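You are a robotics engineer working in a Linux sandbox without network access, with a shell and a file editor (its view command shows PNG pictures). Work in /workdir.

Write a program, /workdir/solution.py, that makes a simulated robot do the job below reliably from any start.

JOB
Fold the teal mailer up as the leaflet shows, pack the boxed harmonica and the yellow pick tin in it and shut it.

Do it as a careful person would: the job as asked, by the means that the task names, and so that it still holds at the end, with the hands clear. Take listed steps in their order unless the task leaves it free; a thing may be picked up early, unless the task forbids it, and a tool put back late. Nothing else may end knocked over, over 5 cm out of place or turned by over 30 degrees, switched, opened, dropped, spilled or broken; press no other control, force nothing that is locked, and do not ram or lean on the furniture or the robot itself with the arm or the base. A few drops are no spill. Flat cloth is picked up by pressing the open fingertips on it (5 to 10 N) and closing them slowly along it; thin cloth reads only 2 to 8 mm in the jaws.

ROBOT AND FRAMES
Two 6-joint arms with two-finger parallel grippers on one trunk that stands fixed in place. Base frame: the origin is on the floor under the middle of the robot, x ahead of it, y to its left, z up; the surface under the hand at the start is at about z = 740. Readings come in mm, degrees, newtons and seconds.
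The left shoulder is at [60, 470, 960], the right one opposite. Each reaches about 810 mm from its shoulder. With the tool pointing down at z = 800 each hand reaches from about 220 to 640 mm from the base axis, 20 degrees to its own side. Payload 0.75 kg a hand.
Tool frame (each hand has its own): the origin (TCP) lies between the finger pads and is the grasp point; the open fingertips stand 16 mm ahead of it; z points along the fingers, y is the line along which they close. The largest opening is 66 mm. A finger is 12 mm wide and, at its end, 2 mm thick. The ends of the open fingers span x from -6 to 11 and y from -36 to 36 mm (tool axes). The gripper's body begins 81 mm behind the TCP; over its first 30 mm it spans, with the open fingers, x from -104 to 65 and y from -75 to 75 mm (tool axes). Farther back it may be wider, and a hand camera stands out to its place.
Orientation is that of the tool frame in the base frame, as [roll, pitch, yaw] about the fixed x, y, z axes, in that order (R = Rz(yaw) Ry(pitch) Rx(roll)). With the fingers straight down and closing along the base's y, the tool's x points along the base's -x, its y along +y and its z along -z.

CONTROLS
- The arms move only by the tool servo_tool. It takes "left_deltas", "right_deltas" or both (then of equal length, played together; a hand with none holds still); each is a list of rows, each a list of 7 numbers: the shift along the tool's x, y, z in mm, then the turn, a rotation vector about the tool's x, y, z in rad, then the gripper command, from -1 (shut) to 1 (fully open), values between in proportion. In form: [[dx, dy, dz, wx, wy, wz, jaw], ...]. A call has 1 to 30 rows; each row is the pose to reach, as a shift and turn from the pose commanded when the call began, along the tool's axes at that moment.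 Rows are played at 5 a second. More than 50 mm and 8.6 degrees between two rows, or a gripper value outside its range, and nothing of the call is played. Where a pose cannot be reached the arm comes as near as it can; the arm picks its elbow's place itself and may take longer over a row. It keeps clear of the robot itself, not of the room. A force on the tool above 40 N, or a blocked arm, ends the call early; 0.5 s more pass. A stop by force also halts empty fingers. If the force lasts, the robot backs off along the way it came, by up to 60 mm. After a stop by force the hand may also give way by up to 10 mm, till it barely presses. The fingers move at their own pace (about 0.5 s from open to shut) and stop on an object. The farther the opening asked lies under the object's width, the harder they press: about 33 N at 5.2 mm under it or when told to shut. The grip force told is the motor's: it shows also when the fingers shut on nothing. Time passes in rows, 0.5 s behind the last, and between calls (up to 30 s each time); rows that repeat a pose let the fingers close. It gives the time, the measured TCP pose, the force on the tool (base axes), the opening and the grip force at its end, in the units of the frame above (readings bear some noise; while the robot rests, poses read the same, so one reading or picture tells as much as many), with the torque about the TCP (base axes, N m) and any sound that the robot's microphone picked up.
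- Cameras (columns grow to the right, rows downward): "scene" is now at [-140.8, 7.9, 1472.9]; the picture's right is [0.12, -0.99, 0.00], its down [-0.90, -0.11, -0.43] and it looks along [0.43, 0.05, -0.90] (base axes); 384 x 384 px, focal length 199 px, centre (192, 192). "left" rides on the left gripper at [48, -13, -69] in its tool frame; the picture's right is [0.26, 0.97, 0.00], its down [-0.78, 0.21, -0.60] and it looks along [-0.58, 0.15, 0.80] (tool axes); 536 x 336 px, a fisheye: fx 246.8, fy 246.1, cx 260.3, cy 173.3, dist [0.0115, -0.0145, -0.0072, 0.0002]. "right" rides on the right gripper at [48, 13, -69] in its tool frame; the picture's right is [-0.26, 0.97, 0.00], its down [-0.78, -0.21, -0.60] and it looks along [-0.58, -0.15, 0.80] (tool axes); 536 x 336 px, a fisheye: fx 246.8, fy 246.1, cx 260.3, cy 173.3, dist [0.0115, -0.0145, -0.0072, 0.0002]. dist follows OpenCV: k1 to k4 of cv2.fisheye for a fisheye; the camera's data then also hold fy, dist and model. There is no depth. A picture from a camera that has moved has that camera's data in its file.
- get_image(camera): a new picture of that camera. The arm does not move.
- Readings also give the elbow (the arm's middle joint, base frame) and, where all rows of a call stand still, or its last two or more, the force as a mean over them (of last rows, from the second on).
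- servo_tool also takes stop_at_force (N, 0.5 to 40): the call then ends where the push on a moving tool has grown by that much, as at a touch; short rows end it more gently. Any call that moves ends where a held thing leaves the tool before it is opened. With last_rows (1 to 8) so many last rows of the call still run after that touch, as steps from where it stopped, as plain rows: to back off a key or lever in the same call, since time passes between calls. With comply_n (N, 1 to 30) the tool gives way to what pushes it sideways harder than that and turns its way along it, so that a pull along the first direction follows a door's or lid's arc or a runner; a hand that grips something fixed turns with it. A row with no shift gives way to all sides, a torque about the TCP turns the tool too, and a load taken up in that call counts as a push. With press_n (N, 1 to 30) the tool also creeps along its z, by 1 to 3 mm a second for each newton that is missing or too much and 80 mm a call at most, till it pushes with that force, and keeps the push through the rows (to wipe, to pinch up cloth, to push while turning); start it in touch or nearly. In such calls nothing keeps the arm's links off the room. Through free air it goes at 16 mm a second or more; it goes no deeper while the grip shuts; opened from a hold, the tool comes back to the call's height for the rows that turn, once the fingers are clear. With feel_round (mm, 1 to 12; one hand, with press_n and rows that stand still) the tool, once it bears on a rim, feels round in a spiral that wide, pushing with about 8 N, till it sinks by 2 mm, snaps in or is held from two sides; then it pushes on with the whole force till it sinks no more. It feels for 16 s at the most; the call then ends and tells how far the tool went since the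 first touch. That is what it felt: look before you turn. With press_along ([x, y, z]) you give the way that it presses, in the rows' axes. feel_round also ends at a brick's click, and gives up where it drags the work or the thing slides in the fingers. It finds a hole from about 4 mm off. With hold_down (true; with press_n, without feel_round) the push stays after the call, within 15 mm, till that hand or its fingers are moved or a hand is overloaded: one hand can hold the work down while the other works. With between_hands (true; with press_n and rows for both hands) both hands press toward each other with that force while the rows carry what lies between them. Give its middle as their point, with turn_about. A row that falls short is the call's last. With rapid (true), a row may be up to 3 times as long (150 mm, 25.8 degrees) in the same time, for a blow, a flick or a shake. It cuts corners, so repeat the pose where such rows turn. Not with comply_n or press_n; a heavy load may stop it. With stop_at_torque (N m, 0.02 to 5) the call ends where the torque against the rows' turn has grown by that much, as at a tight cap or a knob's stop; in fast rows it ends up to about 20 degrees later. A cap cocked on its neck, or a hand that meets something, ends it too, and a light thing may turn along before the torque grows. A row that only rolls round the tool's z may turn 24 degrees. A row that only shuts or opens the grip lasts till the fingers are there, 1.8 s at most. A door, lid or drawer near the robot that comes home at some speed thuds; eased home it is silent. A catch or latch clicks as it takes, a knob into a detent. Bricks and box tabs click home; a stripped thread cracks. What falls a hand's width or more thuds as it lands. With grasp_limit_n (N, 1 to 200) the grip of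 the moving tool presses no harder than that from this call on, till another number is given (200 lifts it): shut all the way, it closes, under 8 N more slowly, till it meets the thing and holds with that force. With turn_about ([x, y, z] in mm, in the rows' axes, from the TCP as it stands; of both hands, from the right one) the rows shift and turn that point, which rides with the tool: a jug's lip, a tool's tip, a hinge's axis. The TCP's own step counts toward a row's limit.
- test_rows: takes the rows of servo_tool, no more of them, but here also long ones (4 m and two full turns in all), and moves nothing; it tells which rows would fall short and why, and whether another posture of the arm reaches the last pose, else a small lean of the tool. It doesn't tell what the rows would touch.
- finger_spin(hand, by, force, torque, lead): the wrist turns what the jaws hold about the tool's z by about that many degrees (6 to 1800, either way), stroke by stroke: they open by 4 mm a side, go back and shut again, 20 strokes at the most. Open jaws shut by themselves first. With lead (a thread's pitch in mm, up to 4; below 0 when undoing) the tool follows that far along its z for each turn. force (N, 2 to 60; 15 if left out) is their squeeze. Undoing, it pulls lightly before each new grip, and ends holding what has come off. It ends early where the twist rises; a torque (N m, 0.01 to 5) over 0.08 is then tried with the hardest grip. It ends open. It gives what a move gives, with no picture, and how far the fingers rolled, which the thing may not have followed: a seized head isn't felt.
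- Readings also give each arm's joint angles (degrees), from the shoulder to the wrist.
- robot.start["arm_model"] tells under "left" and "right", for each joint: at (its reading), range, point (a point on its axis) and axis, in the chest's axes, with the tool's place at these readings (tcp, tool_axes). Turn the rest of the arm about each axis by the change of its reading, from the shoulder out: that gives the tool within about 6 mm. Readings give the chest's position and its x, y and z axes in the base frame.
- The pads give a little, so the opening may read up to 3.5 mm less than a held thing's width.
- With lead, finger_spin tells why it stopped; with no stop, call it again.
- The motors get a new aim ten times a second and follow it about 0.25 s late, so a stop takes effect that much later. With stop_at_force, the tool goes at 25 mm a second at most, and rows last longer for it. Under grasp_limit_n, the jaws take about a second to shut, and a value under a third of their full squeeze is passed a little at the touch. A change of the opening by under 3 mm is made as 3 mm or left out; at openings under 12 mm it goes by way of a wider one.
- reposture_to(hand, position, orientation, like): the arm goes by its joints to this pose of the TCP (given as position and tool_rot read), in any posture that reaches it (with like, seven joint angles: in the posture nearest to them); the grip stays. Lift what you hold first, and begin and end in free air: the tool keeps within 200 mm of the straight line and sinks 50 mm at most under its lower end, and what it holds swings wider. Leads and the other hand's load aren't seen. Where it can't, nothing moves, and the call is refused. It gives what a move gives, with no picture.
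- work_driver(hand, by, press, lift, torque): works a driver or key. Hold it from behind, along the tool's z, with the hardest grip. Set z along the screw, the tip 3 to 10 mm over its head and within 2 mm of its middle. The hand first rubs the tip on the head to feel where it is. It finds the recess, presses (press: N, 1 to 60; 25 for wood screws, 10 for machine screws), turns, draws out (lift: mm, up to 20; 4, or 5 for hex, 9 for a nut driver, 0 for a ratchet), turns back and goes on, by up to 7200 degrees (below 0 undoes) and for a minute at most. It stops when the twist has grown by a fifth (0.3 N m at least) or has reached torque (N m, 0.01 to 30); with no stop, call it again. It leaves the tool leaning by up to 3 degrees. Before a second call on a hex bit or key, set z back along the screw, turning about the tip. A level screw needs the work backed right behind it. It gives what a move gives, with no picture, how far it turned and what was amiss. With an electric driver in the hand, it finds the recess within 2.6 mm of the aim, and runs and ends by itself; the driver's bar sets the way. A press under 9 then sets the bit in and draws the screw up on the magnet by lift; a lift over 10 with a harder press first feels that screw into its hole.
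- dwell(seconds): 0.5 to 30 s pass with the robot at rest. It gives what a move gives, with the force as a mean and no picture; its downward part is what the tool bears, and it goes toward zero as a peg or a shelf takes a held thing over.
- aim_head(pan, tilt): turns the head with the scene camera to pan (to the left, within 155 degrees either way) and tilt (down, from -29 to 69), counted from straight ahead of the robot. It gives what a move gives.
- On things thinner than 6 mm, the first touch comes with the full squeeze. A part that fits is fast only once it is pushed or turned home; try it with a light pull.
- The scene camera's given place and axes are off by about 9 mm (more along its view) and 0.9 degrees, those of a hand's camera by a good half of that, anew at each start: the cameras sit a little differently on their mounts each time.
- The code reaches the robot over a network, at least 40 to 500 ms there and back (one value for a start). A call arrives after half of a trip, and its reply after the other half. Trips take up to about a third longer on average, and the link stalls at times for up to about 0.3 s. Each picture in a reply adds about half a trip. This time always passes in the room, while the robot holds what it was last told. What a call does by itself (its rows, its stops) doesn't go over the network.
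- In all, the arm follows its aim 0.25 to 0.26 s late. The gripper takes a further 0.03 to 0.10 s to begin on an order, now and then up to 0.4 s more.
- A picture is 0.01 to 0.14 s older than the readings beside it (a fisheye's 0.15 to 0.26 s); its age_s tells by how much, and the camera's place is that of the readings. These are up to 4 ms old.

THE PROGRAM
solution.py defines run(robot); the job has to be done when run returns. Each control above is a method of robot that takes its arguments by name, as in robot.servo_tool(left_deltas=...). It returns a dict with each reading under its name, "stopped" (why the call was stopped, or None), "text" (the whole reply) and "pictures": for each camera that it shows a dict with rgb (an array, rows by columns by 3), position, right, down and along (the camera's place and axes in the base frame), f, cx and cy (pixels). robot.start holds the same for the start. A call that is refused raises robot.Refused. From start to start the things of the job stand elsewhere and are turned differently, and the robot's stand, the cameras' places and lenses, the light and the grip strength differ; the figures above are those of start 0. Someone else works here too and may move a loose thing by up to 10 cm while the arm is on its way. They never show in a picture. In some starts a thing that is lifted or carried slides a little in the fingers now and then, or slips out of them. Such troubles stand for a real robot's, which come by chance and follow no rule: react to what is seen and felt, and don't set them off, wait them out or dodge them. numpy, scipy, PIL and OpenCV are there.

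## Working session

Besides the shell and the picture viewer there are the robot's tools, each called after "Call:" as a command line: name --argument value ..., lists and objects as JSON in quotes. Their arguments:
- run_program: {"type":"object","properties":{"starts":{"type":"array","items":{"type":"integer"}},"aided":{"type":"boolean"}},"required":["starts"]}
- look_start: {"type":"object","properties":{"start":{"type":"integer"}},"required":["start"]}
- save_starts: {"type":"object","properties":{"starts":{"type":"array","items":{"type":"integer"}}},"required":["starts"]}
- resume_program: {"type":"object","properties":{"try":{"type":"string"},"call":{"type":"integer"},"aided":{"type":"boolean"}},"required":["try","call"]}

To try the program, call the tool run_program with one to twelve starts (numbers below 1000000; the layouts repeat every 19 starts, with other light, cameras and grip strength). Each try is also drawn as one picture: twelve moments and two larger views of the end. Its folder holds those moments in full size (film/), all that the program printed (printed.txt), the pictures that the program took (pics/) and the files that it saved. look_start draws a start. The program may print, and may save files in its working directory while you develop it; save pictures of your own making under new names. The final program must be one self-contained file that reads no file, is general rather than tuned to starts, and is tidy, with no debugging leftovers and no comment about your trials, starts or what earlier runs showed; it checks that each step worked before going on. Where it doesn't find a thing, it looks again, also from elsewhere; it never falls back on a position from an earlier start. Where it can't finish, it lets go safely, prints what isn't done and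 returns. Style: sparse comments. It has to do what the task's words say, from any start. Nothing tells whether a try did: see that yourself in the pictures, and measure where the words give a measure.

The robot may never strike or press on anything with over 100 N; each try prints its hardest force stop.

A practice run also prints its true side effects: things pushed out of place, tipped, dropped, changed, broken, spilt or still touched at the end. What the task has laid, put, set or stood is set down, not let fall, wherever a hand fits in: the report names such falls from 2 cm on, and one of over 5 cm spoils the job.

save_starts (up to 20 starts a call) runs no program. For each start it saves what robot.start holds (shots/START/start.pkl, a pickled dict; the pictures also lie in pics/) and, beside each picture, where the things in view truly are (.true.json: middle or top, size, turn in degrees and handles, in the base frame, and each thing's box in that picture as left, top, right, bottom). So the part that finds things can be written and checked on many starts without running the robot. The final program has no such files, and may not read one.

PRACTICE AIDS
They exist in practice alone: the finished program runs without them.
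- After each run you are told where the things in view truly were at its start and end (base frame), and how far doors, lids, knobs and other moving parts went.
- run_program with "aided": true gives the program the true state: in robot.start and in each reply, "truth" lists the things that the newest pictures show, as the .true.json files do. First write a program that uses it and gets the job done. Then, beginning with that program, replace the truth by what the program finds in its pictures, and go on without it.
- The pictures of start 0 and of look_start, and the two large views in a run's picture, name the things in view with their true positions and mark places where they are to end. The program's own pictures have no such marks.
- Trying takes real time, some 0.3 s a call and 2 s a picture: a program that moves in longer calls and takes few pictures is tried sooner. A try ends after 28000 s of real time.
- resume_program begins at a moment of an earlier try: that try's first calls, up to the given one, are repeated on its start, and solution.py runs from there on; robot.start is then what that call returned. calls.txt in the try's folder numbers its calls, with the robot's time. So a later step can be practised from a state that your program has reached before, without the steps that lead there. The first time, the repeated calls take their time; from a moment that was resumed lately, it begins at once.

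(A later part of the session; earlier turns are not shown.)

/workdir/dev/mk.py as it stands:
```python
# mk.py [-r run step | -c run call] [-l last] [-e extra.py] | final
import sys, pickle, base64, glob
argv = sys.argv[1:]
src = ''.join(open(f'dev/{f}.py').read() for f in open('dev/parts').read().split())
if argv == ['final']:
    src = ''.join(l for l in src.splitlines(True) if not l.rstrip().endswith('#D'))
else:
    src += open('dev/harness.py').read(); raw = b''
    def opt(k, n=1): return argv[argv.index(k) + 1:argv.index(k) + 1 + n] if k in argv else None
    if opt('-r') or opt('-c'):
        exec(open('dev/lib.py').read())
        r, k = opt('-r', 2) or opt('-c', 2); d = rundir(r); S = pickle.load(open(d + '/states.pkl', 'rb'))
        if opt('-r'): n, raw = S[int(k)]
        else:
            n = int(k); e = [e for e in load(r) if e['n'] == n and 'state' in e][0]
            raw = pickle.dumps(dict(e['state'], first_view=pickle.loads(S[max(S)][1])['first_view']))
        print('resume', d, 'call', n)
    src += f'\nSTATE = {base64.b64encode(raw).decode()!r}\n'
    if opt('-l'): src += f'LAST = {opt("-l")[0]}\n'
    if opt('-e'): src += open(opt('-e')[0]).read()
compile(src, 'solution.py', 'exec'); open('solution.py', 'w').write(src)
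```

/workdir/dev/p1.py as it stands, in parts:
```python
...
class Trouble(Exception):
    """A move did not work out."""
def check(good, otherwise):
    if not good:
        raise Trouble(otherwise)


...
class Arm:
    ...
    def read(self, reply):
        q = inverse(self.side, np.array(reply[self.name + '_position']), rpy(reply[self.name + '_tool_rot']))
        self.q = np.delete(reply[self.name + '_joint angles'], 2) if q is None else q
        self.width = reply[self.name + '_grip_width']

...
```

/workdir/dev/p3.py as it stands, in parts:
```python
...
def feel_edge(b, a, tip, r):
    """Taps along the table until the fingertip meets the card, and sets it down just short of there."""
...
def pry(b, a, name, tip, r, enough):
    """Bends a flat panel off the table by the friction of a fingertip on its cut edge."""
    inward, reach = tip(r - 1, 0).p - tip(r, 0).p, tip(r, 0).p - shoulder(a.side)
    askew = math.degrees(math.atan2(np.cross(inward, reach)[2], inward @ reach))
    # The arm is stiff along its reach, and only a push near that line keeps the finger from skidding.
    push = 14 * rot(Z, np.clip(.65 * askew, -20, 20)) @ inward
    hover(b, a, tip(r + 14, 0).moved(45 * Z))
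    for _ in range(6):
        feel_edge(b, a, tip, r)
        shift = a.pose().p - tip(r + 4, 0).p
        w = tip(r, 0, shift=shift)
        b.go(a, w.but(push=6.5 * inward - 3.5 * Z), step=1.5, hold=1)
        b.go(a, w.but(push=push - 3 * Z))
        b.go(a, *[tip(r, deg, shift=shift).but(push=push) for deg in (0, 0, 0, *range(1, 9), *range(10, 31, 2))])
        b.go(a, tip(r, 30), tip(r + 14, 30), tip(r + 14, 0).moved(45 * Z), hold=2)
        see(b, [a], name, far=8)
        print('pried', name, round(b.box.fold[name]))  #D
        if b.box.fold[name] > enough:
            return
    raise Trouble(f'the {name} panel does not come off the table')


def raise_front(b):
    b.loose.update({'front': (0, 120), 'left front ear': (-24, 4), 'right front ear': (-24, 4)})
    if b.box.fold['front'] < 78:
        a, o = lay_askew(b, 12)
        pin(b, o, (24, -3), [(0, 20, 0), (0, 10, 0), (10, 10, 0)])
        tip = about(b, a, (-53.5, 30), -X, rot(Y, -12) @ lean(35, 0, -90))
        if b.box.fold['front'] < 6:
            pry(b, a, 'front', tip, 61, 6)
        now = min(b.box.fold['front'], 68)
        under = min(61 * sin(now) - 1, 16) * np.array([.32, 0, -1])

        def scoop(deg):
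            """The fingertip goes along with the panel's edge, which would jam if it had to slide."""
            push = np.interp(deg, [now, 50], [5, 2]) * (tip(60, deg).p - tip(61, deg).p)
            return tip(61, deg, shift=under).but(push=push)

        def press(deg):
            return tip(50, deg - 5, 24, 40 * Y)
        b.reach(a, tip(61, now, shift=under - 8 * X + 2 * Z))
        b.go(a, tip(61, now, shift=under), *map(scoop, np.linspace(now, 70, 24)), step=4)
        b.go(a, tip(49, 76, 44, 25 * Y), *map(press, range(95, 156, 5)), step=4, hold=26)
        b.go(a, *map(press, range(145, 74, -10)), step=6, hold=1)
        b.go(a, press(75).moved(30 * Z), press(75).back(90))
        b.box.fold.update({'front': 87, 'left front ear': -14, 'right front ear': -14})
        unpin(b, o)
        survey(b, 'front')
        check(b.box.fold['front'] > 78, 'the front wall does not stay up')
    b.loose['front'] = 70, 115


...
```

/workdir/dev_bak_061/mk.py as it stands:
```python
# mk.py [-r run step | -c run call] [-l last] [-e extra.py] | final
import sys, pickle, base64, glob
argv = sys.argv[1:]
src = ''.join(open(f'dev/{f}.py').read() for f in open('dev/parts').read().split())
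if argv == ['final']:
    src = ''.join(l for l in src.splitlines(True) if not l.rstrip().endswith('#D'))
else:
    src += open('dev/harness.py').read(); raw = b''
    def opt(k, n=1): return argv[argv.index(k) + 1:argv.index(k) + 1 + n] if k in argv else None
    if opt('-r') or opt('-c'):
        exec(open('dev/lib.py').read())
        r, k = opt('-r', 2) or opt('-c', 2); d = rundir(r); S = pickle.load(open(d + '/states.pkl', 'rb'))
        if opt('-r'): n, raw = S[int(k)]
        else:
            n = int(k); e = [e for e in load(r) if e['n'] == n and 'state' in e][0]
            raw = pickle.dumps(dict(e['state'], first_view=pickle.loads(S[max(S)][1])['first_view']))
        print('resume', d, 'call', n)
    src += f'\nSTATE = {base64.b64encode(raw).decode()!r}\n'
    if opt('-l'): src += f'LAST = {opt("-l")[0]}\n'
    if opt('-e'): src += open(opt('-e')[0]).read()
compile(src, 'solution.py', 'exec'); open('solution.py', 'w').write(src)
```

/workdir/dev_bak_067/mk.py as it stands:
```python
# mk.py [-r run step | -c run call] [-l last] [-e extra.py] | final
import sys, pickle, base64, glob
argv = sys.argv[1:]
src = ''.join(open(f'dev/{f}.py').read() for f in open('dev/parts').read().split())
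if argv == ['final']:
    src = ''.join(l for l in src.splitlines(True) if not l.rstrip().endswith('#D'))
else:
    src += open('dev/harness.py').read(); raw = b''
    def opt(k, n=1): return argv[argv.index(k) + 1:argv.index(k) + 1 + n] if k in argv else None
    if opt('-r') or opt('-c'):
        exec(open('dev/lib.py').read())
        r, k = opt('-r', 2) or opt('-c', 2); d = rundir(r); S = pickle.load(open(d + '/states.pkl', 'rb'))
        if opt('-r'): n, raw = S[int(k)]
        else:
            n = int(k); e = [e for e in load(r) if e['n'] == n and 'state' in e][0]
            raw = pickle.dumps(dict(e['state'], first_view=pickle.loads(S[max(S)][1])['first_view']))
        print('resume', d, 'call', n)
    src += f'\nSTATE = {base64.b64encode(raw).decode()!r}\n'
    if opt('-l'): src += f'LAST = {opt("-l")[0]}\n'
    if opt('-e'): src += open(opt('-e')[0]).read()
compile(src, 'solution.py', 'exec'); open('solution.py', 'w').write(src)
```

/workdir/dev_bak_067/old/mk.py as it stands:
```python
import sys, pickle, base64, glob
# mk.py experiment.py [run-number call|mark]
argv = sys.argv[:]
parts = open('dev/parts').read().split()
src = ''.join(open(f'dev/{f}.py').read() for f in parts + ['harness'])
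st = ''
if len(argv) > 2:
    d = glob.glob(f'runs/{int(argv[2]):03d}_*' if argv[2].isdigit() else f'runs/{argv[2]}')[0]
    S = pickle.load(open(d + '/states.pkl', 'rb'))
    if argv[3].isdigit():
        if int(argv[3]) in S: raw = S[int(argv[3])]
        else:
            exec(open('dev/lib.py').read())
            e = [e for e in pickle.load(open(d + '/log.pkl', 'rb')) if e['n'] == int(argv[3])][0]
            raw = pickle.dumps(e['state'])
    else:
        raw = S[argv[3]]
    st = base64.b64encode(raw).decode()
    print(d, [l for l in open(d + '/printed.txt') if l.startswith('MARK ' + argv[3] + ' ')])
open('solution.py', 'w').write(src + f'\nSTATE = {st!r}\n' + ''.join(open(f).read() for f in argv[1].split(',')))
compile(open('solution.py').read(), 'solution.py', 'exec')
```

```bash
cd /workdir && python3 - <<'EOF'
s = open('dev/p3.py').read()
s = s.replace("        if b.box.fold['front'] < 6:\n            pry(b, a, 'front', tip, 61, 6)\n", "        pry(b, a, 'front', tip, 61, 6)\n")
s = s.replace("""    for _ in range(6):
        feel_edge(b, a, tip, r)
""", """    for last in [False] * 6 + [True]:
        if b.box.fold[name] > enough:
            return
        check(not last, f'the {name} panel does not come off the table')
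        feel_edge(b, a, tip, r)
""")
s = s.replace("""        print('pried', name, round(b.box.fold[name]))  #D
        if b.box.fold[name] > enough:
            return
    raise Trouble(f'the {name} panel does not come off the table')
""", """        print('pried', name, round(b.box.fold[name]))  #D
""")
open('dev/p3.py', 'w').write(s)
EOF
sed -n '/^def feel_edge/,/^def raise_front/p' dev/p3.py; python3 dev/mk.py -l 2
```

```text
def feel_edge(b, a, tip, r):
    """Taps along the table until the fingertip meets the card, and sets it down just short of there."""
    def tap(r, floor):
        w = tip(r, 0, shift=floor * Z)
        b.go(a, tip(r + 5, 0, shift=(floor + 6) * Z), w.moved(5 * Z), w, w.but(push=-3.5 * Z), step=3, hold=1)
        note('tap', r, np.round(a.error(), 1))  #D
        return a.error()
    b.reach(a, tip(r + 14, 0).moved(6 * Z))
    floor = tap(r + 9, 0)[2]
    for edge in range(r + 5, r - 7, -2):
        off = tap(edge, floor)
        if off[2] > 1 or norm(off) > 4:
            break
    tap(edge + 2, floor)


def pry(b, a, name, tip, r, enough):
    """Bends a flat panel off the table by the friction of a fingertip on its cut edge."""
    inward, reach = tip(r - 1, 0).p - tip(r, 0).p, tip(r, 0).p - shoulder(a.side)
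    askew = math.degrees(math.atan2(np.cross(inward, reach)[2], inward @ reach))
    # The arm is stiff along its reach, and only a push near that line keeps the finger from skidding.
    push = 14 * rot(Z, np.clip(.65 * askew, -20, 20)) @ inward
    hover(b, a, tip(r + 14, 0).moved(45 * Z))
    for last in [False] * 6 + [True]:
        if b.box.fold[name] > enough:
            return
        check(not last, f'the {name} panel does not come off the table')
        feel_edge(b, a, tip, r)
        shift = a.pose().p - tip(r + 4, 0).p
        w = tip(r, 0, shift=shift)
        b.go(a, w.but(push=6.5 * inward - 3.5 * Z), step=1.5, hold=1)
        b.go(a, w.but(push=push - 3 * Z))
        b.go(a, *[tip(r, deg, shift=shift).but(push=push) for deg in (0, 0, 0, *range(1, 9), *range(10, 31, 2))])
        b.go(a, tip(r, 30), tip(r + 14, 30), tip(r + 14, 0).moved(45 * Z), hold=2)
        see(b, [a], name, far=8)
        print('pried', name, round(b.box.fold[name]))  #D


def raise_front(b):
```

Call:
run_program --starts '[45,21,29,32,33,34,37,28]' --aided true

```text
start 45: the program ran to its end; ended at 430 s after 190 calls; force stops 0; side effects: none; picture: runs/072_start45/film.png
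truly, at the start (base frame, mm): teal mailer middle [336.0, -39.0, 741.0], turned -121.0 degrees; boxed harmonica middle [434.0, 366.0, 750.0], turned 48.0 degrees; teal mailer inside top [340.0, -41.0, 743.0], turned -121.0 degrees; yellow pick tin middle [335.0, -280.0, 748.0], turned -90.0 degrees; teal mailer left front ear middle [322.0, 96.0, 741.0], turned to -0.0 degrees (shut 90.0, open 0.0); teal mailer right back ear middle [351.0, -175.0, 741.0], turned to 0.0 degrees (shut 90.0, open 0.0); teal mailer right outer wall middle [275.0, -141.0, 741.0], turned to -0.0 degrees (shut 90.0, open 0.0); teal mailer right wall top middle [257.0, -170.0, 741.0], turned to 0.0 degrees (shut 90.0, open 0.0); teal mailer left outer wall middle [398.0, 63.0, 741.0], turned to -0.0 degrees (shut 90.0, open 0.0); teal mailer left wall top middle [415.0, 92.0, 741.0], turned to 0.0 degrees (shut 90.0, open 0.0); teal mailer left inner wall middle [433.0, 120.0, 741.0], turned to 0.0 degrees (shut 90.0, open 0.0); teal mailer back wall middle [408.0, -83.0, 741.0], turned to -0.0 degrees (shut 90.0, open 0.0); teal mailer right inner wall middle [240.0, -198.0, 741.0], turned to 0.0 degrees (shut 90.0, open 0.0); teal mailer right lid wing middle [428.0, -210.0, 741.0], turned to 0.0 degrees (shut 90.0, open 0.0); teal mailer right front ear middle [210.0, -89.0, 741.0], turned to -0.0 degrees (shut 90.0, open 0.0); teal mailer front wall middle [265.0, 4.0, 741.0], turned to 0.0 degrees (shut 90.0, open 0.0)
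truly, at the end (base frame, mm): teal mailer middle [390.0, 37.0, 741.0], turned -93.0 degrees; boxed harmonica middle [434.0, 366.0, 750.0], turned 48.0 degrees; teal mailer inside top [394.0, 37.0, 743.0], turned -93.0 degrees; yellow pick tin middle [335.0, -280.0, 748.0], turned -90.0 degrees; teal mailer left lid wing middle [460.0, 132.0, 854.0], turned to 0.0 degrees (shut 90.0, open 0.0); teal mailer left front ear middle [335.0, 148.0, 770.0], turned to -15.5 degrees (shut 90.0, open 0.0); teal mailer left inner wall middle [400.0, 223.0, 742.0], turned to -0.0 degrees (shut 90.0, open 0.0); teal mailer left wall top middle [399.0, 189.0, 742.0], turned to 0.1 degrees (shut 90.0, open 0.0); teal mailer left outer wall middle [397.0, 156.0, 742.0], turned to 0.1 degrees (shut 90.0, open 0.0); teal mailer right lid wing middle [449.0, -66.0, 854.0], turned to 0.0 degrees (shut 90.0, open 0.0); teal mailer left back ear middle [456.0, 141.0, 770.0], turned to -9.6 degrees (shut 90.0, open 0.0); teal mailer right inner wall middle [380.0, -149.0, 743.0], turned to 0.2 degrees (shut 90.0, open 0.0); teal mailer tuck flap middle [463.0, 33.0, 932.0], turned to -0.0 degrees (shut 90.0, open 0.0); teal mailer right wall top middle [382.0, -116.0, 742.0], turned to 0.3 degrees (shut 90.0, open 0.0); teal mailer lid middle [455.0, 33.0, 854.0], turned to -0.1 degrees (shut 90.0, open 0.0); teal mailer right front ear middle [323.0, -67.0, 770.0], turned to -15.5 degrees (shut 90.0, open 0.0)
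truly, parts that move: teal mailer left front ear turns from 90 (shut) to 0 (open) degrees: -0 at the start, -33.7 to -0 on the way, -15.5 at the end; teal mailer right back ear turns from 90 (shut) to 0 (open) degrees: 0 at the start, -32.3 to 50.1 on the way, 1.5 at the end; teal mailer right outer wall turns from 90 (shut) to 0 (open) degrees: -0 at the start, -0 to 2.6 on the way, 0.5 at the end; teal mailer right wall top turns from 90 (shut) to 0 (open) degrees: 0 at the start, 0 to 0.4 on the way, 0.3 at the end; teal mailer left outer wall turns from 90 (shut) to 0 (open) degrees: -0 at the start, -0 to 0.1 on the way, 0.1 at the end; teal mailer left wall top turns from 90 (shut) to 0 (open) degrees: 0 at the start, 0 to 0.1 on the way, 0.1 at the end; teal mailer left inner wall turns from 90 (shut) to 0 (open) degrees: 0 at the start, 0 to 0 on the way, -0 at the end; teal mailer back wall turns from 90 (shut) to 0 (open) degrees: -0 at the start, -0 to 146.2 on the way, 84.3 at the end
pried front -1
pried front 8
pried right back ear 0
pried right back ear 1
pried right back ear 0
pried right back ear 0
pried right back ear 19
END

start 21: the program ran to its end; ended at 370 s after 178 calls; force stops 0; side effects: none; picture: runs/072_start21/film.png
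truly, at the start (base frame, mm): teal mailer middle [242.0, -18.0, 741.0], turned -93.0 degrees; boxed harmonica middle [350.0, 326.0, 750.0], turned 125.0 degrees; teal mailer inside top [246.0, -18.0, 743.0], turned -93.0 degrees; yellow pick tin middle [285.0, -280.0, 748.0], turned -90.0 degrees; teal mailer left back ear middle [330.0, 86.0, 741.0], turned to 0.0 degrees (shut 90.0, open 0.0); teal mailer left inner wall middle [251.0, 168.0, 741.0], turned to 0.0 degrees (shut 90.0, open 0.0); teal mailer left wall top middle [250.0, 134.0, 741.0], turned to 0.0 degrees (shut 90.0, open 0.0); teal mailer left lid wing middle [413.0, 72.0, 741.0], turned to 0.0 degrees (shut 90.0, open 0.0); teal mailer left outer wall middle [248.0, 101.0, 741.0], turned to -0.0 degrees (shut 90.0, open 0.0); teal mailer right outer wall middle [236.0, -137.0, 741.0], turned to -0.0 degrees (shut 90.0, open 0.0); teal mailer right back ear middle [319.0, -131.0, 741.0], turned to 0.0 degrees (shut 90.0, open 0.0); teal mailer right wall top middle [234.0, -171.0, 741.0], turned to 0.0 degrees (shut 90.0, open 0.0); teal mailer back wall middle [326.0, -23.0, 741.0], turned to -0.0 degrees (shut 90.0, open 0.0); teal mailer right inner wall middle [232.0, -204.0, 741.0], turned to 0.0 degrees (shut 90.0, open 0.0); teal mailer right front ear middle [154.0, -122.0, 741.0], turned to -0.0 degrees (shut 90.0, open 0.0); teal mailer right lid wing middle [403.0, -126.0, 741.0], turned to 0.0 degrees (shut 90.0, open 0.0)
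truly, at the end (base frame, mm): teal mailer middle [390.0, 39.0, 741.0], turned -96.0 degrees; boxed harmonica middle [350.0, 326.0, 750.0], turned 125.0 degrees; teal mailer inside top [394.0, 38.0, 743.0], turned -96.0 degrees; yellow pick tin middle [285.0, -280.0, 748.0], turned -90.0 degrees; teal mailer left lid wing middle [464.0, 131.0, 854.0], turned to 0.0 degrees (shut 90.0, open 0.0); teal mailer left front ear middle [338.0, 152.0, 770.0], turned to -18.6 degrees (shut 90.0, open 0.0); teal mailer left inner wall middle [408.0, 224.0, 742.0], turned to -0.0 degrees (shut 90.0, open 0.0); teal mailer left wall top middle [405.0, 191.0, 742.0], turned to 0.0 degrees (shut 90.0, open 0.0); teal mailer right lid wing middle [444.0, -67.0, 854.0], turned to 0.0 degrees (shut 90.0, open 0.0); teal mailer left outer wall middle [402.0, 157.0, 742.0], turned to 0.0 degrees (shut 90.0, open 0.0); teal mailer right inner wall middle [371.0, -147.0, 743.0], turned to 0.0 degrees (shut 90.0, open 0.0); teal mailer left back ear middle [461.0, 140.0, 770.0], turned to -9.6 degrees (shut 90.0, open 0.0); teal mailer tuck flap middle [462.0, 31.0, 932.0], turned to 0.0 degrees (shut 90.0, open 0.0); teal mailer right wall top middle [375.0, -113.0, 742.0], turned to 1.1 degrees (shut 90.0, open 0.0); orange t-shirt middle [506.0, -435.0, 776.0], its own corners (two of the hem, then the upper outer ends) [[510.0, -514.0, 745.0], [502.0, -442.0, 745.0], [604.0, -386.0, 745.0], [429.0, -490.0, 745.0]], the middle of its top edge [528.0, -351.0, 749.0], 20% lying open; teal mailer right front ear middle [317.0, -62.0, 770.0], turned to -18.6 degrees (shut 90.0, open 0.0)
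truly, parts that move: teal mailer left back ear turns from 90 (shut) to 0 (open) degrees: 0 at the start, -23.5 to 0.1 on the way, -9.6 at the end; teal mailer left inner wall turns from 90 (shut) to 0 (open) degrees: 0 at the start, 0 to 0 on the way, -0 at the end; teal mailer left wall top turns from 90 (shut) to 0 (open) degrees: 0 at the start, 0 to 0 on the way, 0 at the end; teal mailer left lid wing turns from 90 (shut) to 0 (open) degrees: 0 at the start, 0 to 0 on the way, 0 at the end; teal mailer left outer wall turns from 90 (shut) to 0 (open) degrees: -0 at the start, -0 to 0.1 on the way, 0 at the end; teal mailer right outer wall turns from 90 (shut) to 0 (open) degrees: -0 at the start, -0 to 2.8 on the way, 0.4 at the end; teal mailer right back ear turns from 90 (shut) to 0 (open) degrees: 0 at the start, -32.6 to 50.1 on the way, 0.8 at the end; teal mailer right wall top turns from 90 (shut) to 0 (open) degrees: 0 at the start, 0 to 1.5 on the way, 1.1 at the end
pried front 2
pried front 10
pried right back ear 1
pried right back ear 17
END

start 29: the program ran to its end; ended at 449 s after 185 calls; force stops 0; side effects: none; picture: runs/072_start29/film.png
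truly, at the start (base frame, mm): teal mailer middle [326.0, 68.0, 741.0], turned -118.0 degrees; boxed harmonica middle [436.0, 355.0, 750.0], turned -21.0 degrees; teal mailer inside top [330.0, 66.0, 743.0], turned -118.0 degrees; yellow pick tin middle [335.0, -280.0, 748.0], turned -90.0 degrees; teal mailer right wall top middle [254.0, -67.0, 741.0], turned to 0.0 degrees (shut 90.0, open 0.0); teal mailer right outer wall middle [270.0, -37.0, 741.0], turned to -0.0 degrees (shut 90.0, open 0.0); teal mailer right inner wall middle [238.0, -96.0, 741.0], turned to 0.0 degrees (shut 90.0, open 0.0); teal mailer right back ear middle [347.0, -67.0, 741.0], turned to 0.0 degrees (shut 90.0, open 0.0); teal mailer left inner wall middle [414.0, 231.0, 741.0], turned to 0.0 degrees (shut 90.0, open 0.0); teal mailer right front ear middle [202.0, 11.0, 741.0], turned to -0.0 degrees (shut 90.0, open 0.0); teal mailer left wall top middle [398.0, 202.0, 741.0], turned to 0.0 degrees (shut 90.0, open 0.0); teal mailer left outer wall middle [382.0, 172.0, 741.0], turned to -0.0 degrees (shut 90.0, open 0.0); teal mailer right lid wing middle [426.0, -99.0, 741.0], turned to 0.0 degrees (shut 90.0, open 0.0); teal mailer back wall middle [400.0, 28.0, 741.0], turned to -0.0 degrees (shut 90.0, open 0.0); teal mailer left front ear middle [305.0, 202.0, 741.0], turned to -0.0 degrees (shut 90.0, open 0.0); teal mailer left back ear middle [450.0, 124.0, 741.0], turned to 0.0 degrees (shut 90.0, open 0.0)
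truly, at the end (base frame, mm): teal mailer middle [389.0, 40.0, 741.0], turned -95.0 degrees; boxed harmonica middle [436.0, 355.0, 750.0], turned -21.0 degrees; teal mailer inside top [393.0, 40.0, 743.0], turned -95.0 degrees; yellow pick tin middle [335.0, -280.0, 748.0], turned -90.0 degrees; teal mailer left lid wing middle [462.0, 134.0, 854.0], turned to 0.0 degrees (shut 90.0, open 0.0); teal mailer left front ear middle [338.0, 153.0, 770.0], turned to -13.6 degrees (shut 90.0, open 0.0); teal mailer left inner wall middle [405.0, 226.0, 742.0], turned to -0.0 degrees (shut 90.0, open 0.0); teal mailer left wall top middle [402.0, 193.0, 742.0], turned to -0.0 degrees (shut 90.0, open 0.0); teal mailer right lid wing middle [445.0, -64.0, 854.0], turned to 0.0 degrees (shut 90.0, open 0.0); teal mailer right inner wall middle [374.0, -145.0, 743.0], turned to 0.2 degrees (shut 90.0, open 0.0); teal mailer left outer wall middle [400.0, 159.0, 742.0], turned to 0.0 degrees (shut 90.0, open 0.0); teal mailer left back ear middle [458.0, 143.0, 770.0], turned to -9.3 degrees (shut 90.0, open 0.0); teal mailer tuck flap middle [460.0, 34.0, 932.0], turned to 0.0 degrees (shut 90.0, open 0.0); teal mailer right wall top middle [377.0, -112.0, 742.0], turned to 1.1 degrees (shut 90.0, open 0.0); teal mailer right front ear middle [320.0, -62.0, 770.0], turned to -13.6 degrees (shut 90.0, open 0.0); teal mailer lid middle [453.0, 35.0, 854.0], turned to 0.2 degrees (shut 90.0, open 0.0)
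truly, parts that move: teal mailer right wall top turns from 90 (shut) to 0 (open) degrees: 0 at the start, -0.1 to 1.4 on the way, 1.1 at the end; teal mailer right outer wall turns from 90 (shut) to 0 (open) degrees: -0 at the start, -0 to 2.8 on the way, 0.4 at the end; teal mailer right inner wall turns from 90 (shut) to 0 (open) degrees: 0 at the start, 0 to 0.2 on the way, 0.2 at the end; teal mailer right back ear turns from 90 (shut) to 0 (open) degrees: 0 at the start, -30.7 to 57 on the way, 4.1 at the end; teal mailer left inner wall turns from 90 (shut) to 0 (open) degrees: 0 at the start, 0 to 0 on the way, -0 at the end; teal mailer right front ear turns from 90 (shut) to 0 (open) degrees: -0 at the start, -29.3 to -0 on the way, -13.6 at the end; teal mailer left wall top turns from 90 (shut) to 0 (open) degrees: 0 at the start, 0 to 0 on the way, -0 at the end; teal mailer left outer wall turns from 90 (shut) to 0 (open) degrees: -0 at the start, -0 to 0.2 on the way, 0 at the end
pried front 11
pried right back ear 1
pried right back ear 4
pried right back ear 26
END

start 32: the program ran to its end; ended at 320 s after 127 calls; force stops 0; side effects: none; picture: runs/072_start32/film.png
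truly, at the start (base frame, mm): teal mailer middle [266.0, -2.0, 741.0], turned -62.0 degrees; boxed harmonica middle [427.0, 320.0, 750.0], turned -81.0 degrees; teal mailer inside top [270.0, 0.0, 743.0], turned -62.0 degrees; yellow pick tin middle [335.0, -280.0, 748.0], turned -90.0 degrees; teal mailer right outer wall middle [323.0, -107.0, 741.0], turned to -0.0 degrees (shut 90.0, open 0.0); teal mailer right wall top middle [338.0, -136.0, 741.0], turned to 0.0 degrees (shut 90.0, open 0.0); teal mailer right inner wall middle [354.0, -166.0, 741.0], turned to 0.0 degrees (shut 90.0, open 0.0); teal mailer right back ear middle [390.0, -58.0, 741.0], turned to 0.0 degrees (shut 90.0, open 0.0); teal mailer right front ear middle [245.0, -136.0, 741.0], turned to -0.0 degrees (shut 90.0, open 0.0); teal mailer back wall middle [341.0, 38.0, 741.0], turned to -0.0 degrees (shut 90.0, open 0.0); teal mailer front wall middle [193.0, -41.0, 741.0], turned to 0.0 degrees (shut 90.0, open 0.0); teal mailer right lid wing middle [460.0, -11.0, 741.0], turned to 0.0 degrees (shut 90.0, open 0.0); teal mailer left back ear middle [288.0, 133.0, 741.0], turned to 0.0 degrees (shut 90.0, open 0.0); teal mailer left outer wall middle [210.0, 103.0, 741.0], turned to -0.0 degrees (shut 90.0, open 0.0); teal mailer left wall top middle [194.0, 133.0, 741.0], turned to 0.0 degrees (shut 90.0, open 0.0); teal mailer left inner wall middle [179.0, 163.0, 741.0], turned to 0.0 degrees (shut 90.0, open 0.0)
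truly, at the end (base frame, mm): teal mailer middle [394.0, -5.0, 741.0], turned -83.0 degrees; boxed harmonica middle [456.0, 329.0, 750.0], turned -59.0 degrees; teal mailer inside top [398.0, -5.0, 743.0], turned -83.0 degrees; yellow pick tin middle [335.0, -280.0, 748.0], turned -90.0 degrees; teal mailer left lid wing middle [445.0, 101.0, 854.0], turned to 0.0 degrees (shut 90.0, open 0.0); teal mailer left inner wall middle [371.0, 179.0, 742.0], turned to 0.0 degrees (shut 90.0, open 0.0); teal mailer right lid wing middle [470.0, -96.0, 854.0], turned to 0.0 degrees (shut 90.0, open 0.0); teal mailer right front ear middle [347.0, -120.0, 770.0], turned to -14.9 degrees (shut 90.0, open 0.0); teal mailer right inner wall middle [418.0, -190.0, 742.0], turned to -0.1 degrees (shut 90.0, open 0.0); teal mailer left wall top middle [375.0, 146.0, 742.0], turned to 0.6 degrees (shut 90.0, open 0.0); teal mailer right wall top middle [413.0, -157.0, 742.0], turned to -0.0 degrees (shut 90.0, open 0.0); teal mailer left front ear middle [319.0, 94.0, 770.0], turned to -14.9 degrees (shut 90.0, open 0.0); teal mailer left back ear middle [436.0, 109.0, 771.0], turned to 1.1 degrees (shut 90.0, open 0.0); teal mailer right outer wall middle [409.0, -123.0, 742.0], turned to 0.2 degrees (shut 90.0, open 0.0); teal mailer left outer wall middle [379.0, 113.0, 742.0], turned to 0.3 degrees (shut 90.0, open 0.0); teal mailer right back ear middle [467.0, -105.0, 770.0], turned to -10.2 degrees (shut 90.0, open 0.0)
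truly, parts that move: teal mailer right outer wall turns from 90 (shut) to 0 (open) degrees: -0 at the start, -0 to 0.2 on the way, 0.2 at the end; teal mailer right wall top turns from 90 (shut) to 0 (open) degrees: 0 at the start, 0 to 0 on the way, -0 at the end; teal mailer right inner wall turns from 90 (shut) to 0 (open) degrees: 0 at the start, -0.1 to 0 on the way, -0.1 at the end; teal mailer right back ear turns from 90 (shut) to 0 (open) degrees: 0 at the start, -24.2 to 0.1 on the way, -10.2 at the end; teal mailer right front ear turns from 90 (shut) to 0 (open) degrees: -0 at the start, -32.2 to -0 on the way, -14.9 at the end; teal mailer back wall turns from 90 (shut) to 0 (open) degrees: -0 at the start, -0 to 146.6 on the way, 84.8 at the end; teal mailer front wall turns from 90 (shut) to 0 (open) degrees: 0 at the start, 0 to 148 on the way, 86.1 at the end; teal mailer right lid wing turns from 90 (shut) to 0 (open) degrees: 0 at the start, 0 to 0 on the way, 0 at the end
pried front 10
pried left back ear 22
END

start 33: the program ran to its end; ended at 409 s after 180 calls; force stops 0; side effects: none; picture: runs/072_start33/film.png
truly, at the start (base frame, mm): teal mailer middle [242.0, -2.0, 741.0], turned -90.0 degrees; boxed harmonica middle [359.0, 405.0, 750.0], turned -111.0 degrees; teal mailer inside top [246.0, -2.0, 743.0], turned -90.0 degrees; yellow pick tin middle [285.0, -280.0, 748.0], turned -90.0 degrees; teal mailer right back ear middle [325.0, -110.0, 741.0], turned to 0.0 degrees (shut 90.0, open 0.0); teal mailer left back ear middle [325.0, 107.0, 741.0], turned to 0.0 degrees (shut 90.0, open 0.0); teal mailer right outer wall middle [243.0, -121.0, 741.0], turned to -0.0 degrees (shut 90.0, open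 0.0); teal mailer right wall top middle [243.0, -154.0, 741.0], turned to 0.0 degrees (shut 90.0, open 0.0); teal mailer left lid wing middle [409.0, 98.0, 741.0], turned to 0.0 degrees (shut 90.0, open 0.0); teal mailer right lid wing middle [409.0, -101.0, 741.0], turned to 0.0 degrees (shut 90.0, open 0.0); teal mailer right inner wall middle [243.0, -188.0, 741.0], turned to 0.0 degrees (shut 90.0, open 0.0); teal mailer left inner wall middle [242.0, 185.0, 741.0], turned to 0.0 degrees (shut 90.0, open 0.0); teal mailer left wall top middle [242.0, 151.0, 741.0], turned to 0.0 degrees (shut 90.0, open 0.0); teal mailer back wall middle [327.0, -1.0, 741.0], turned to -0.0 degrees (shut 90.0, open 0.0); teal mailer left outer wall middle [242.0, 117.0, 741.0], turned to -0.0 degrees (shut 90.0, open 0.0); teal mailer lid middle [409.0, -1.0, 741.0], turned to -0.0 degrees (shut 90.0, open 0.0)
truly, at the end (base frame, mm): teal mailer middle [394.0, -8.0, 741.0], turned -82.0 degrees; boxed harmonica middle [359.0, 405.0, 750.0], turned -111.0 degrees; teal mailer inside top [398.0, -8.0, 743.0], turned -82.0 degrees; yellow pick tin middle [285.0, -280.0, 748.0], turned -90.0 degrees; teal mailer left lid wing middle [443.0, 99.0, 854.0], turned to 0.0 degrees (shut 90.0, open 0.0); teal mailer left inner wall middle [367.0, 176.0, 743.0], turned to 0.0 degrees (shut 90.0, open 0.0); teal mailer right front ear middle [349.0, -124.0, 770.0], turned to -15.7 degrees (shut 90.0, open 0.0); teal mailer right lid wing middle [471.0, -98.0, 854.0], turned to 0.0 degrees (shut 90.0, open 0.0); teal mailer right inner wall middle [421.0, -193.0, 742.0], turned to -0.1 degrees (shut 90.0, open 0.0); teal mailer left wall top middle [372.0, 143.0, 742.0], turned to 1.0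 degrees (shut 90.0, open 0.0); teal mailer right wall top middle [416.0, -160.0, 742.0], turned to 0.0 degrees (shut 90.0, open 0.0); teal mailer left front ear middle [318.0, 89.0, 770.0], turned to -15.7 degrees (shut 90.0, open 0.0); teal mailer left back ear middle [434.0, 107.0, 770.0], turned to -0.0 degrees (shut 90.0, open 0.0); teal mailer right outer wall middle [411.0, -126.0, 742.0], turned to 0.1 degrees (shut 90.0, open 0.0); orange t-shirt middle [506.0, -435.0, 776.0], its own corners (two of the hem, then the upper outer ends) [[510.0, -514.0, 745.0], [502.0, -442.0, 745.0], [604.0, -386.0, 745.0], [429.0, -490.0, 745.0]], the middle of its top edge [528.0, -351.0, 749.0], 20% lying open; teal mailer left outer wall middle [377.0, 109.0, 742.0], turned to 0.4 degrees (shut 90.0, open 0.0)
truly, parts that move: teal mailer right back ear turns from 90 (shut) to 0 (open) degrees: 0 at the start, -23.6 to 0 on the way, -9.8 at the end; teal mailer left back ear turns from 90 (shut) to 0 (open) degrees: 0 at the start, -32.9 to 52.9 on the way, -0 at the end; teal mailer right outer wall turns from 90 (shut) to 0 (open) degrees: -0 at the start, -0 to 0.1 on the way, 0.1 at the end; teal mailer right wall top turns from 90 (shut) to 0 (open) degrees: 0 at the start, 0 to 0 on the way, 0 at the end; teal mailer left lid wing turns from 90 (shut) to 0 (open) degrees: 0 at the start, 0 to 0 on the way, 0 at the end; teal mailer right lid wing turns from 90 (shut) to 0 (open) degrees: 0 at the start, 0 to 0 on the way, 0 at the end; teal mailer right inner wall turns from 90 (shut) to 0 (open) degrees: 0 at the start, -0.1 to 0 on the way, -0.1 at the end; teal mailer left inner wall turns from 90 (shut) to 0 (open) degrees: 0 at the start, 0 to 0 on the way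, 0 at the end
pried front -1
pried front 11
pried left back ear 3
pried left back ear 23
END

start 34: the program ran to its end; ended at 329 s after 141 calls; force stops 0; side effects: none; picture: runs/072_start34/film.png
truly, at the start (base frame, mm): teal mailer middle [339.0, -4.0, 741.0], turned -58.0 degrees; boxed harmonica middle [436.0, 314.0, 750.0], turned -29.0 degrees; teal mailer inside top [342.0, -2.0, 743.0], turned -58.0 degrees; yellow pick tin middle [335.0, -280.0, 748.0], turned -90.0 degrees; teal mailer right front ear middle [326.0, -140.0, 741.0], turned to -0.0 degrees (shut 90.0, open 0.0); teal mailer right outer wall middle [402.0, -105.0, 741.0], turned to -0.0 degrees (shut 90.0, open 0.0); teal mailer right wall top middle [419.0, -134.0, 741.0], turned to 0.0 degrees (shut 90.0, open 0.0); teal mailer front wall middle [268.0, -48.0, 741.0], turned to 0.0 degrees (shut 90.0, open 0.0); teal mailer right inner wall middle [437.0, -162.0, 741.0], turned to 0.0 degrees (shut 90.0, open 0.0); teal mailer right back ear middle [466.0, -52.0, 741.0], turned to 0.0 degrees (shut 90.0, open 0.0); teal mailer back wall middle [410.0, 41.0, 741.0], turned to -0.0 degrees (shut 90.0, open 0.0); teal mailer left front ear middle [211.0, 45.0, 741.0], turned to -0.0 degrees (shut 90.0, open 0.0); teal mailer left back ear middle [352.0, 132.0, 741.0], turned to 0.0 degrees (shut 90.0, open 0.0); teal mailer left wall top middle [258.0, 126.0, 741.0], turned to 0.0 degrees (shut 90.0, open 0.0); teal mailer left inner wall middle [240.0, 154.0, 741.0], turned to 0.0 degrees (shut 90.0, open 0.0); teal mailer left outer wall middle [276.0, 97.0, 741.0], turned to -0.0 degrees (shut 90.0, open 0.0)
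truly, at the end (base frame, mm): teal mailer middle [395.0, -6.0, 741.0], turned -83.0 degrees; boxed harmonica middle [438.0, 317.0, 750.0], turned -25.0 degrees; teal mailer inside top [399.0, -5.0, 743.0], turned -83.0 degrees; yellow pick tin middle [335.0, -280.0, 748.0], turned -90.0 degrees; teal mailer left lid wing middle [448.0, 101.0, 854.0], turned to 0.0 degrees (shut 90.0, open 0.0); teal mailer left inner wall middle [372.0, 179.0, 743.0], turned to 0.4 degrees (shut 90.0, open 0.0); teal mailer right lid wing middle [472.0, -96.0, 854.0], turned to 0.0 degrees (shut 90.0, open 0.0); teal mailer right front ear middle [348.0, -120.0, 770.0], turned to -12.3 degrees (shut 90.0, open 0.0); teal mailer right inner wall middle [418.0, -190.0, 742.0], turned to 0.0 degrees (shut 90.0, open 0.0); teal mailer left wall top middle [376.0, 146.0, 742.0], turned to 1.1 degrees (shut 90.0, open 0.0); teal mailer right wall top middle [414.0, -157.0, 742.0], turned to 0.0 degrees (shut 90.0, open 0.0); teal mailer left front ear middle [321.0, 94.0, 770.0], turned to -12.3 degrees (shut 90.0, open 0.0); teal mailer left back ear middle [437.0, 109.0, 771.0], turned to 2.8 degrees (shut 90.0, open 0.0); teal mailer left outer wall middle [381.0, 112.0, 742.0], turned to 0.5 degrees (shut 90.0, open 0.0); teal mailer right outer wall middle [410.0, -124.0, 742.0], turned to 0.2 degrees (shut 90.0, open 0.0); teal mailer right back ear middle [468.0, -106.0, 770.0], turned to -8.2 degrees (shut 90.0, open 0.0)
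truly, parts that move: teal mailer right front ear turns from 90 (shut) to 0 (open) degrees: -0 at the start, -27.7 to -0 on the way, -12.3 at the end; teal mailer right outer wall turns from 90 (shut) to 0 (open) degrees: -0 at the start, -0 to 0.2 on the way, 0.2 at the end; teal mailer right wall top turns from 90 (shut) to 0 (open) degrees: 0 at the start, 0 to 0 on the way, 0 at the end; teal mailer front wall turns from 90 (shut) to 0 (open) degrees: 0 at the start, 0 to 146.3 on the way, 85.1 at the end; teal mailer right inner wall turns from 90 (shut) to 0 (open) degrees: 0 at the start, 0 to 0 on the way, 0 at the end; teal mailer right back ear turns from 90 (shut) to 0 (open) degrees: 0 at the start, -21 to 0.1 on the way, -8.2 at the end; teal mailer back wall turns from 90 (shut) to 0 (open) degrees: -0 at the start, -0 to 145.4 on the way, 83.8 at the end; teal mailer left front ear turns from 90 (shut) to 0 (open) degrees: -0 at the start, -27.7 to -0 on the way, -12.3 at the end
pried front -2
pried front 10
pried left back ear 25
END

start 37: the program ran to its end; ended at 320 s after 148 calls; force stops 0; side effects: none; picture: runs/072_start37/film.png
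truly, at the start (base frame, mm): teal mailer middle [321.0, 45.0, 741.0], turned -58.0 degrees; boxed harmonica middle [449.0, 335.0, 750.0], turned -115.0 degrees; teal mailer inside top [325.0, 48.0, 743.0], turned -58.0 degrees; yellow pick tin middle [335.0, -280.0, 748.0], turned -90.0 degrees; teal mailer left lid wing middle [411.0, 218.0, 741.0], turned to 0.0 degrees (shut 90.0, open 0.0); teal mailer left back ear middle [334.0, 181.0, 741.0], turned to 0.0 degrees (shut 90.0, open 0.0); teal mailer lid middle [463.0, 133.0, 741.0], turned to -0.0 degrees (shut 90.0, open 0.0); teal mailer back wall middle [393.0, 90.0, 741.0], turned to -0.0 degrees (shut 90.0, open 0.0); teal mailer left outer wall middle [259.0, 147.0, 741.0], turned to -0.0 degrees (shut 90.0, open 0.0); teal mailer left wall top middle [241.0, 175.0, 741.0], turned to 0.0 degrees (shut 90.0, open 0.0); teal mailer left inner wall middle [223.0, 204.0, 741.0], turned to 0.0 degrees (shut 90.0, open 0.0); teal mailer tuck flap middle [530.0, 174.0, 741.0], turned to -0.0 degrees (shut 90.0, open 0.0); teal mailer right front ear middle [308.0, -90.0, 741.0], turned to -0.0 degrees (shut 90.0, open 0.0); teal mailer right wall top middle [402.0, -85.0, 741.0], turned to 0.0 degrees (shut 90.0, open 0.0); teal mailer right outer wall middle [384.0, -56.0, 741.0], turned to -0.0 degrees (shut 90.0, open 0.0); teal mailer right inner wall middle [419.0, -113.0, 741.0], turned to 0.0 degrees (shut 90.0, open 0.0)
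truly, at the end (base frame, mm): teal mailer middle [391.0, -4.0, 742.0], turned -83.0 degrees; boxed harmonica middle [453.0, 344.0, 750.0], turned -113.0 degrees; teal mailer inside top [395.0, -4.0, 743.0], turned -83.0 degrees; yellow pick tin middle [335.0, -280.0, 748.0], turned -90.0 degrees; teal mailer left lid wing middle [443.0, 102.0, 854.0], turned to 0.0 degrees (shut 90.0, open 0.0); teal mailer left inner wall middle [368.0, 181.0, 743.0], turned to 0.0 degrees (shut 90.0, open 0.0); teal mailer right lid wing middle [467.0, -95.0, 854.0], turned to 0.0 degrees (shut 90.0, open 0.0); teal mailer right front ear middle [345.0, -119.0, 770.0], turned to -9.9 degrees (shut 90.0, open 0.0); teal mailer right inner wall middle [415.0, -189.0, 742.0], turned to 0.0 degrees (shut 90.0, open 0.0); teal mailer left wall top middle [372.0, 148.0, 742.0], turned to 1.0 degrees (shut 90.0, open 0.0); teal mailer left front ear middle [318.0, 96.0, 770.0], turned to -9.9 degrees (shut 90.0, open 0.0); teal mailer right wall top middle [410.0, -156.0, 742.0], turned to 0.1 degrees (shut 90.0, open 0.0); teal mailer left back ear middle [433.0, 110.0, 771.0], turned to 2.1 degrees (shut 90.0, open 0.0); teal mailer left outer wall middle [377.0, 114.0, 742.0], turned to 0.6 degrees (shut 90.0, open 0.0); teal mailer right outer wall middle [406.0, -122.0, 742.0], turned to -0.0 degrees (shut 90.0, open 0.0); teal mailer right back ear middle [465.0, -104.0, 770.0], turned to -10.1 degrees (shut 90.0, open 0.0)
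truly, parts that move: teal mailer left lid wing turns from 90 (shut) to 0 (open) degrees: 0 at the start, 0 to 0.1 on the way, 0 at the end; teal mailer left back ear turns from 90 (shut) to 0 (open) degrees: 0 at the start, -32.4 to 50.9 on the way, 2.1 at the end; teal mailer lid turns from 90 (shut) to 0 (open) degrees: -0 at the start, -0 to 0.3 on the way, 0.3 at the end; teal mailer back wall turns from 90 (shut) to 0 (open) degrees: -0 at the start, -0 to 146.7 on the way, 84.6 at the end; teal mailer left outer wall turns from 90 (shut) to 0 (open) degrees: -0 at the start, -0 to 2.8 on the way, 0.6 at the end; teal mailer left wall top turns from 90 (shut) to 0 (open) degrees: 0 at the start, 0 to 1 on the way, 1 at the end; teal mailer left inner wall turns from 90 (shut) to 0 (open) degrees: 0 at the start, 0 to 0 on the way, 0 at the end; teal mailer tuck flap turns from 90 (shut) to 0 (open) degrees: -0 at the start, -0 to -0 on the way, 0 at the end
pried front 11
pried left back ear 23
END

start 28: the program ran to its end; ended at 385 s after 167 calls; force stops 0; side effects: none; picture: runs/072_start28/film.png
truly, at the start (base frame, mm): teal mailer middle [288.0, 6.0, 741.0], turned -70.0 degrees; boxed harmonica middle [407.0, 394.0, 750.0], turned -16.0 degrees; teal mailer inside top [292.0, 8.0, 743.0], turned -70.0 degrees; yellow pick tin middle [335.0, -280.0, 748.0], turned -90.0 degrees; teal mailer right outer wall middle [329.0, -105.0, 741.0], turned to -0.0 degrees (shut 90.0, open 0.0); teal mailer right wall top middle [341.0, -137.0, 741.0], turned to 0.0 degrees (shut 90.0, open 0.0); teal mailer right back ear middle [403.0, -67.0, 741.0], turned to 0.0 degrees (shut 90.0, open 0.0); teal mailer left lid wing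 middle [411.0, 157.0, 741.0], turned to 0.0 degrees (shut 90.0, open 0.0); teal mailer right inner wall middle [352.0, -168.0, 741.0], turned to 0.0 degrees (shut 90.0, open 0.0); teal mailer left back ear middle [329.0, 137.0, 741.0], turned to 0.0 degrees (shut 90.0, open 0.0); teal mailer right front ear middle [248.0, -124.0, 741.0], turned to -0.0 degrees (shut 90.0, open 0.0); teal mailer back wall middle [367.0, 35.0, 741.0], turned to -0.0 degrees (shut 90.0, open 0.0); teal mailer front wall middle [210.0, -22.0, 741.0], turned to 0.0 degrees (shut 90.0, open 0.0); teal mailer right lid wing middle [479.0, -30.0, 741.0], turned to 0.0 degrees (shut 90.0, open 0.0); teal mailer lid middle [445.0, 64.0, 741.0], turned to -0.0 degrees (shut 90.0, open 0.0); teal mailer left wall top middle [236.0, 150.0, 741.0], turned to 0.0 degrees (shut 90.0, open 0.0)
truly, at the end (base frame, mm): teal mailer middle [399.0, -8.0, 741.0], turned -82.0 degrees; boxed harmonica middle [407.0, 394.0, 750.0], turned -16.0 degrees; teal mailer inside top [403.0, -7.0, 743.0], turned -82.0 degrees; yellow pick tin middle [335.0, -280.0, 748.0], turned -90.0 degrees; teal mailer left lid wing middle [450.0, 99.0, 854.0], turned to 0.0 degrees (shut 90.0, open 0.0); teal mailer left inner wall middle [374.0, 177.0, 743.0], turned to 0.0 degrees (shut 90.0, open 0.0); teal mailer right front ear middle [353.0, -123.0, 770.0], turned to -10.6 degrees (shut 90.0, open 0.0); teal mailer right lid wing middle [476.0, -98.0, 854.0], turned to 0.0 degrees (shut 90.0, open 0.0); teal mailer right inner wall middle [424.0, -192.0, 742.0], turned to -0.1 degrees (shut 90.0, open 0.0); teal mailer left wall top middle [378.0, 144.0, 742.0], turned to 1.1 degrees (shut 90.0, open 0.0); teal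 mailer left front ear middle [324.0, 91.0, 770.0], turned to -10.6 degrees (shut 90.0, open 0.0); teal mailer right wall top middle [419.0, -159.0, 742.0], turned to 0.0 degrees (shut 90.0, open 0.0); teal mailer left back ear middle [440.0, 107.0, 771.0], turned to 1.5 degrees (shut 90.0, open 0.0); teal mailer left outer wall middle [383.0, 110.0, 742.0], turned to 0.5 degrees (shut 90.0, open 0.0); teal mailer right outer wall middle [415.0, -126.0, 742.0], turned to 0.1 degrees (shut 90.0, open 0.0); teal mailer tuck flap middle [470.0, 2.0, 932.0], turned to 0.0 degrees (shut 90.0, open 0.0)
truly, parts that move: teal mailer right outer wall turns from 90 (shut) to 0 (open) degrees: -0 at the start, -0 to 0.1 on the way, 0.1 at the end; teal mailer right wall top turns from 90 (shut) to 0 (open) degrees: 0 at the start, 0 to 0 on the way, 0 at the end; teal mailer right back ear turns from 90 (shut) to 0 (open) degrees: 0 at the start, -21.9 to 0.1 on the way, -8.7 at the end; teal mailer left lid wing turns from 90 (shut) to 0 (open) degrees: 0 at the start, 0 to 0 on the way, 0 at the end; teal mailer right inner wall turns from 90 (shut) to 0 (open) degrees: 0 at the start, -0.1 to 0 on the way, -0.1 at the end; teal mailer left back ear turns from 90 (shut) to 0 (open) degrees: 0 at the start, -30.9 to 50.1 on the way, 1.5 at the end; teal mailer right front ear turns from 90 (shut) to 0 (open) degrees: -0 at the start, -24.7 to -0 on the way, -10.6 at the end; teal mailer back wall turns from 90 (shut) to 0 (open) degrees: -0 at the start, -0 to 145.8 on the way, 84.3 at the end
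pried front 11
pried left back ear 2
pried left back ear 22
END
```

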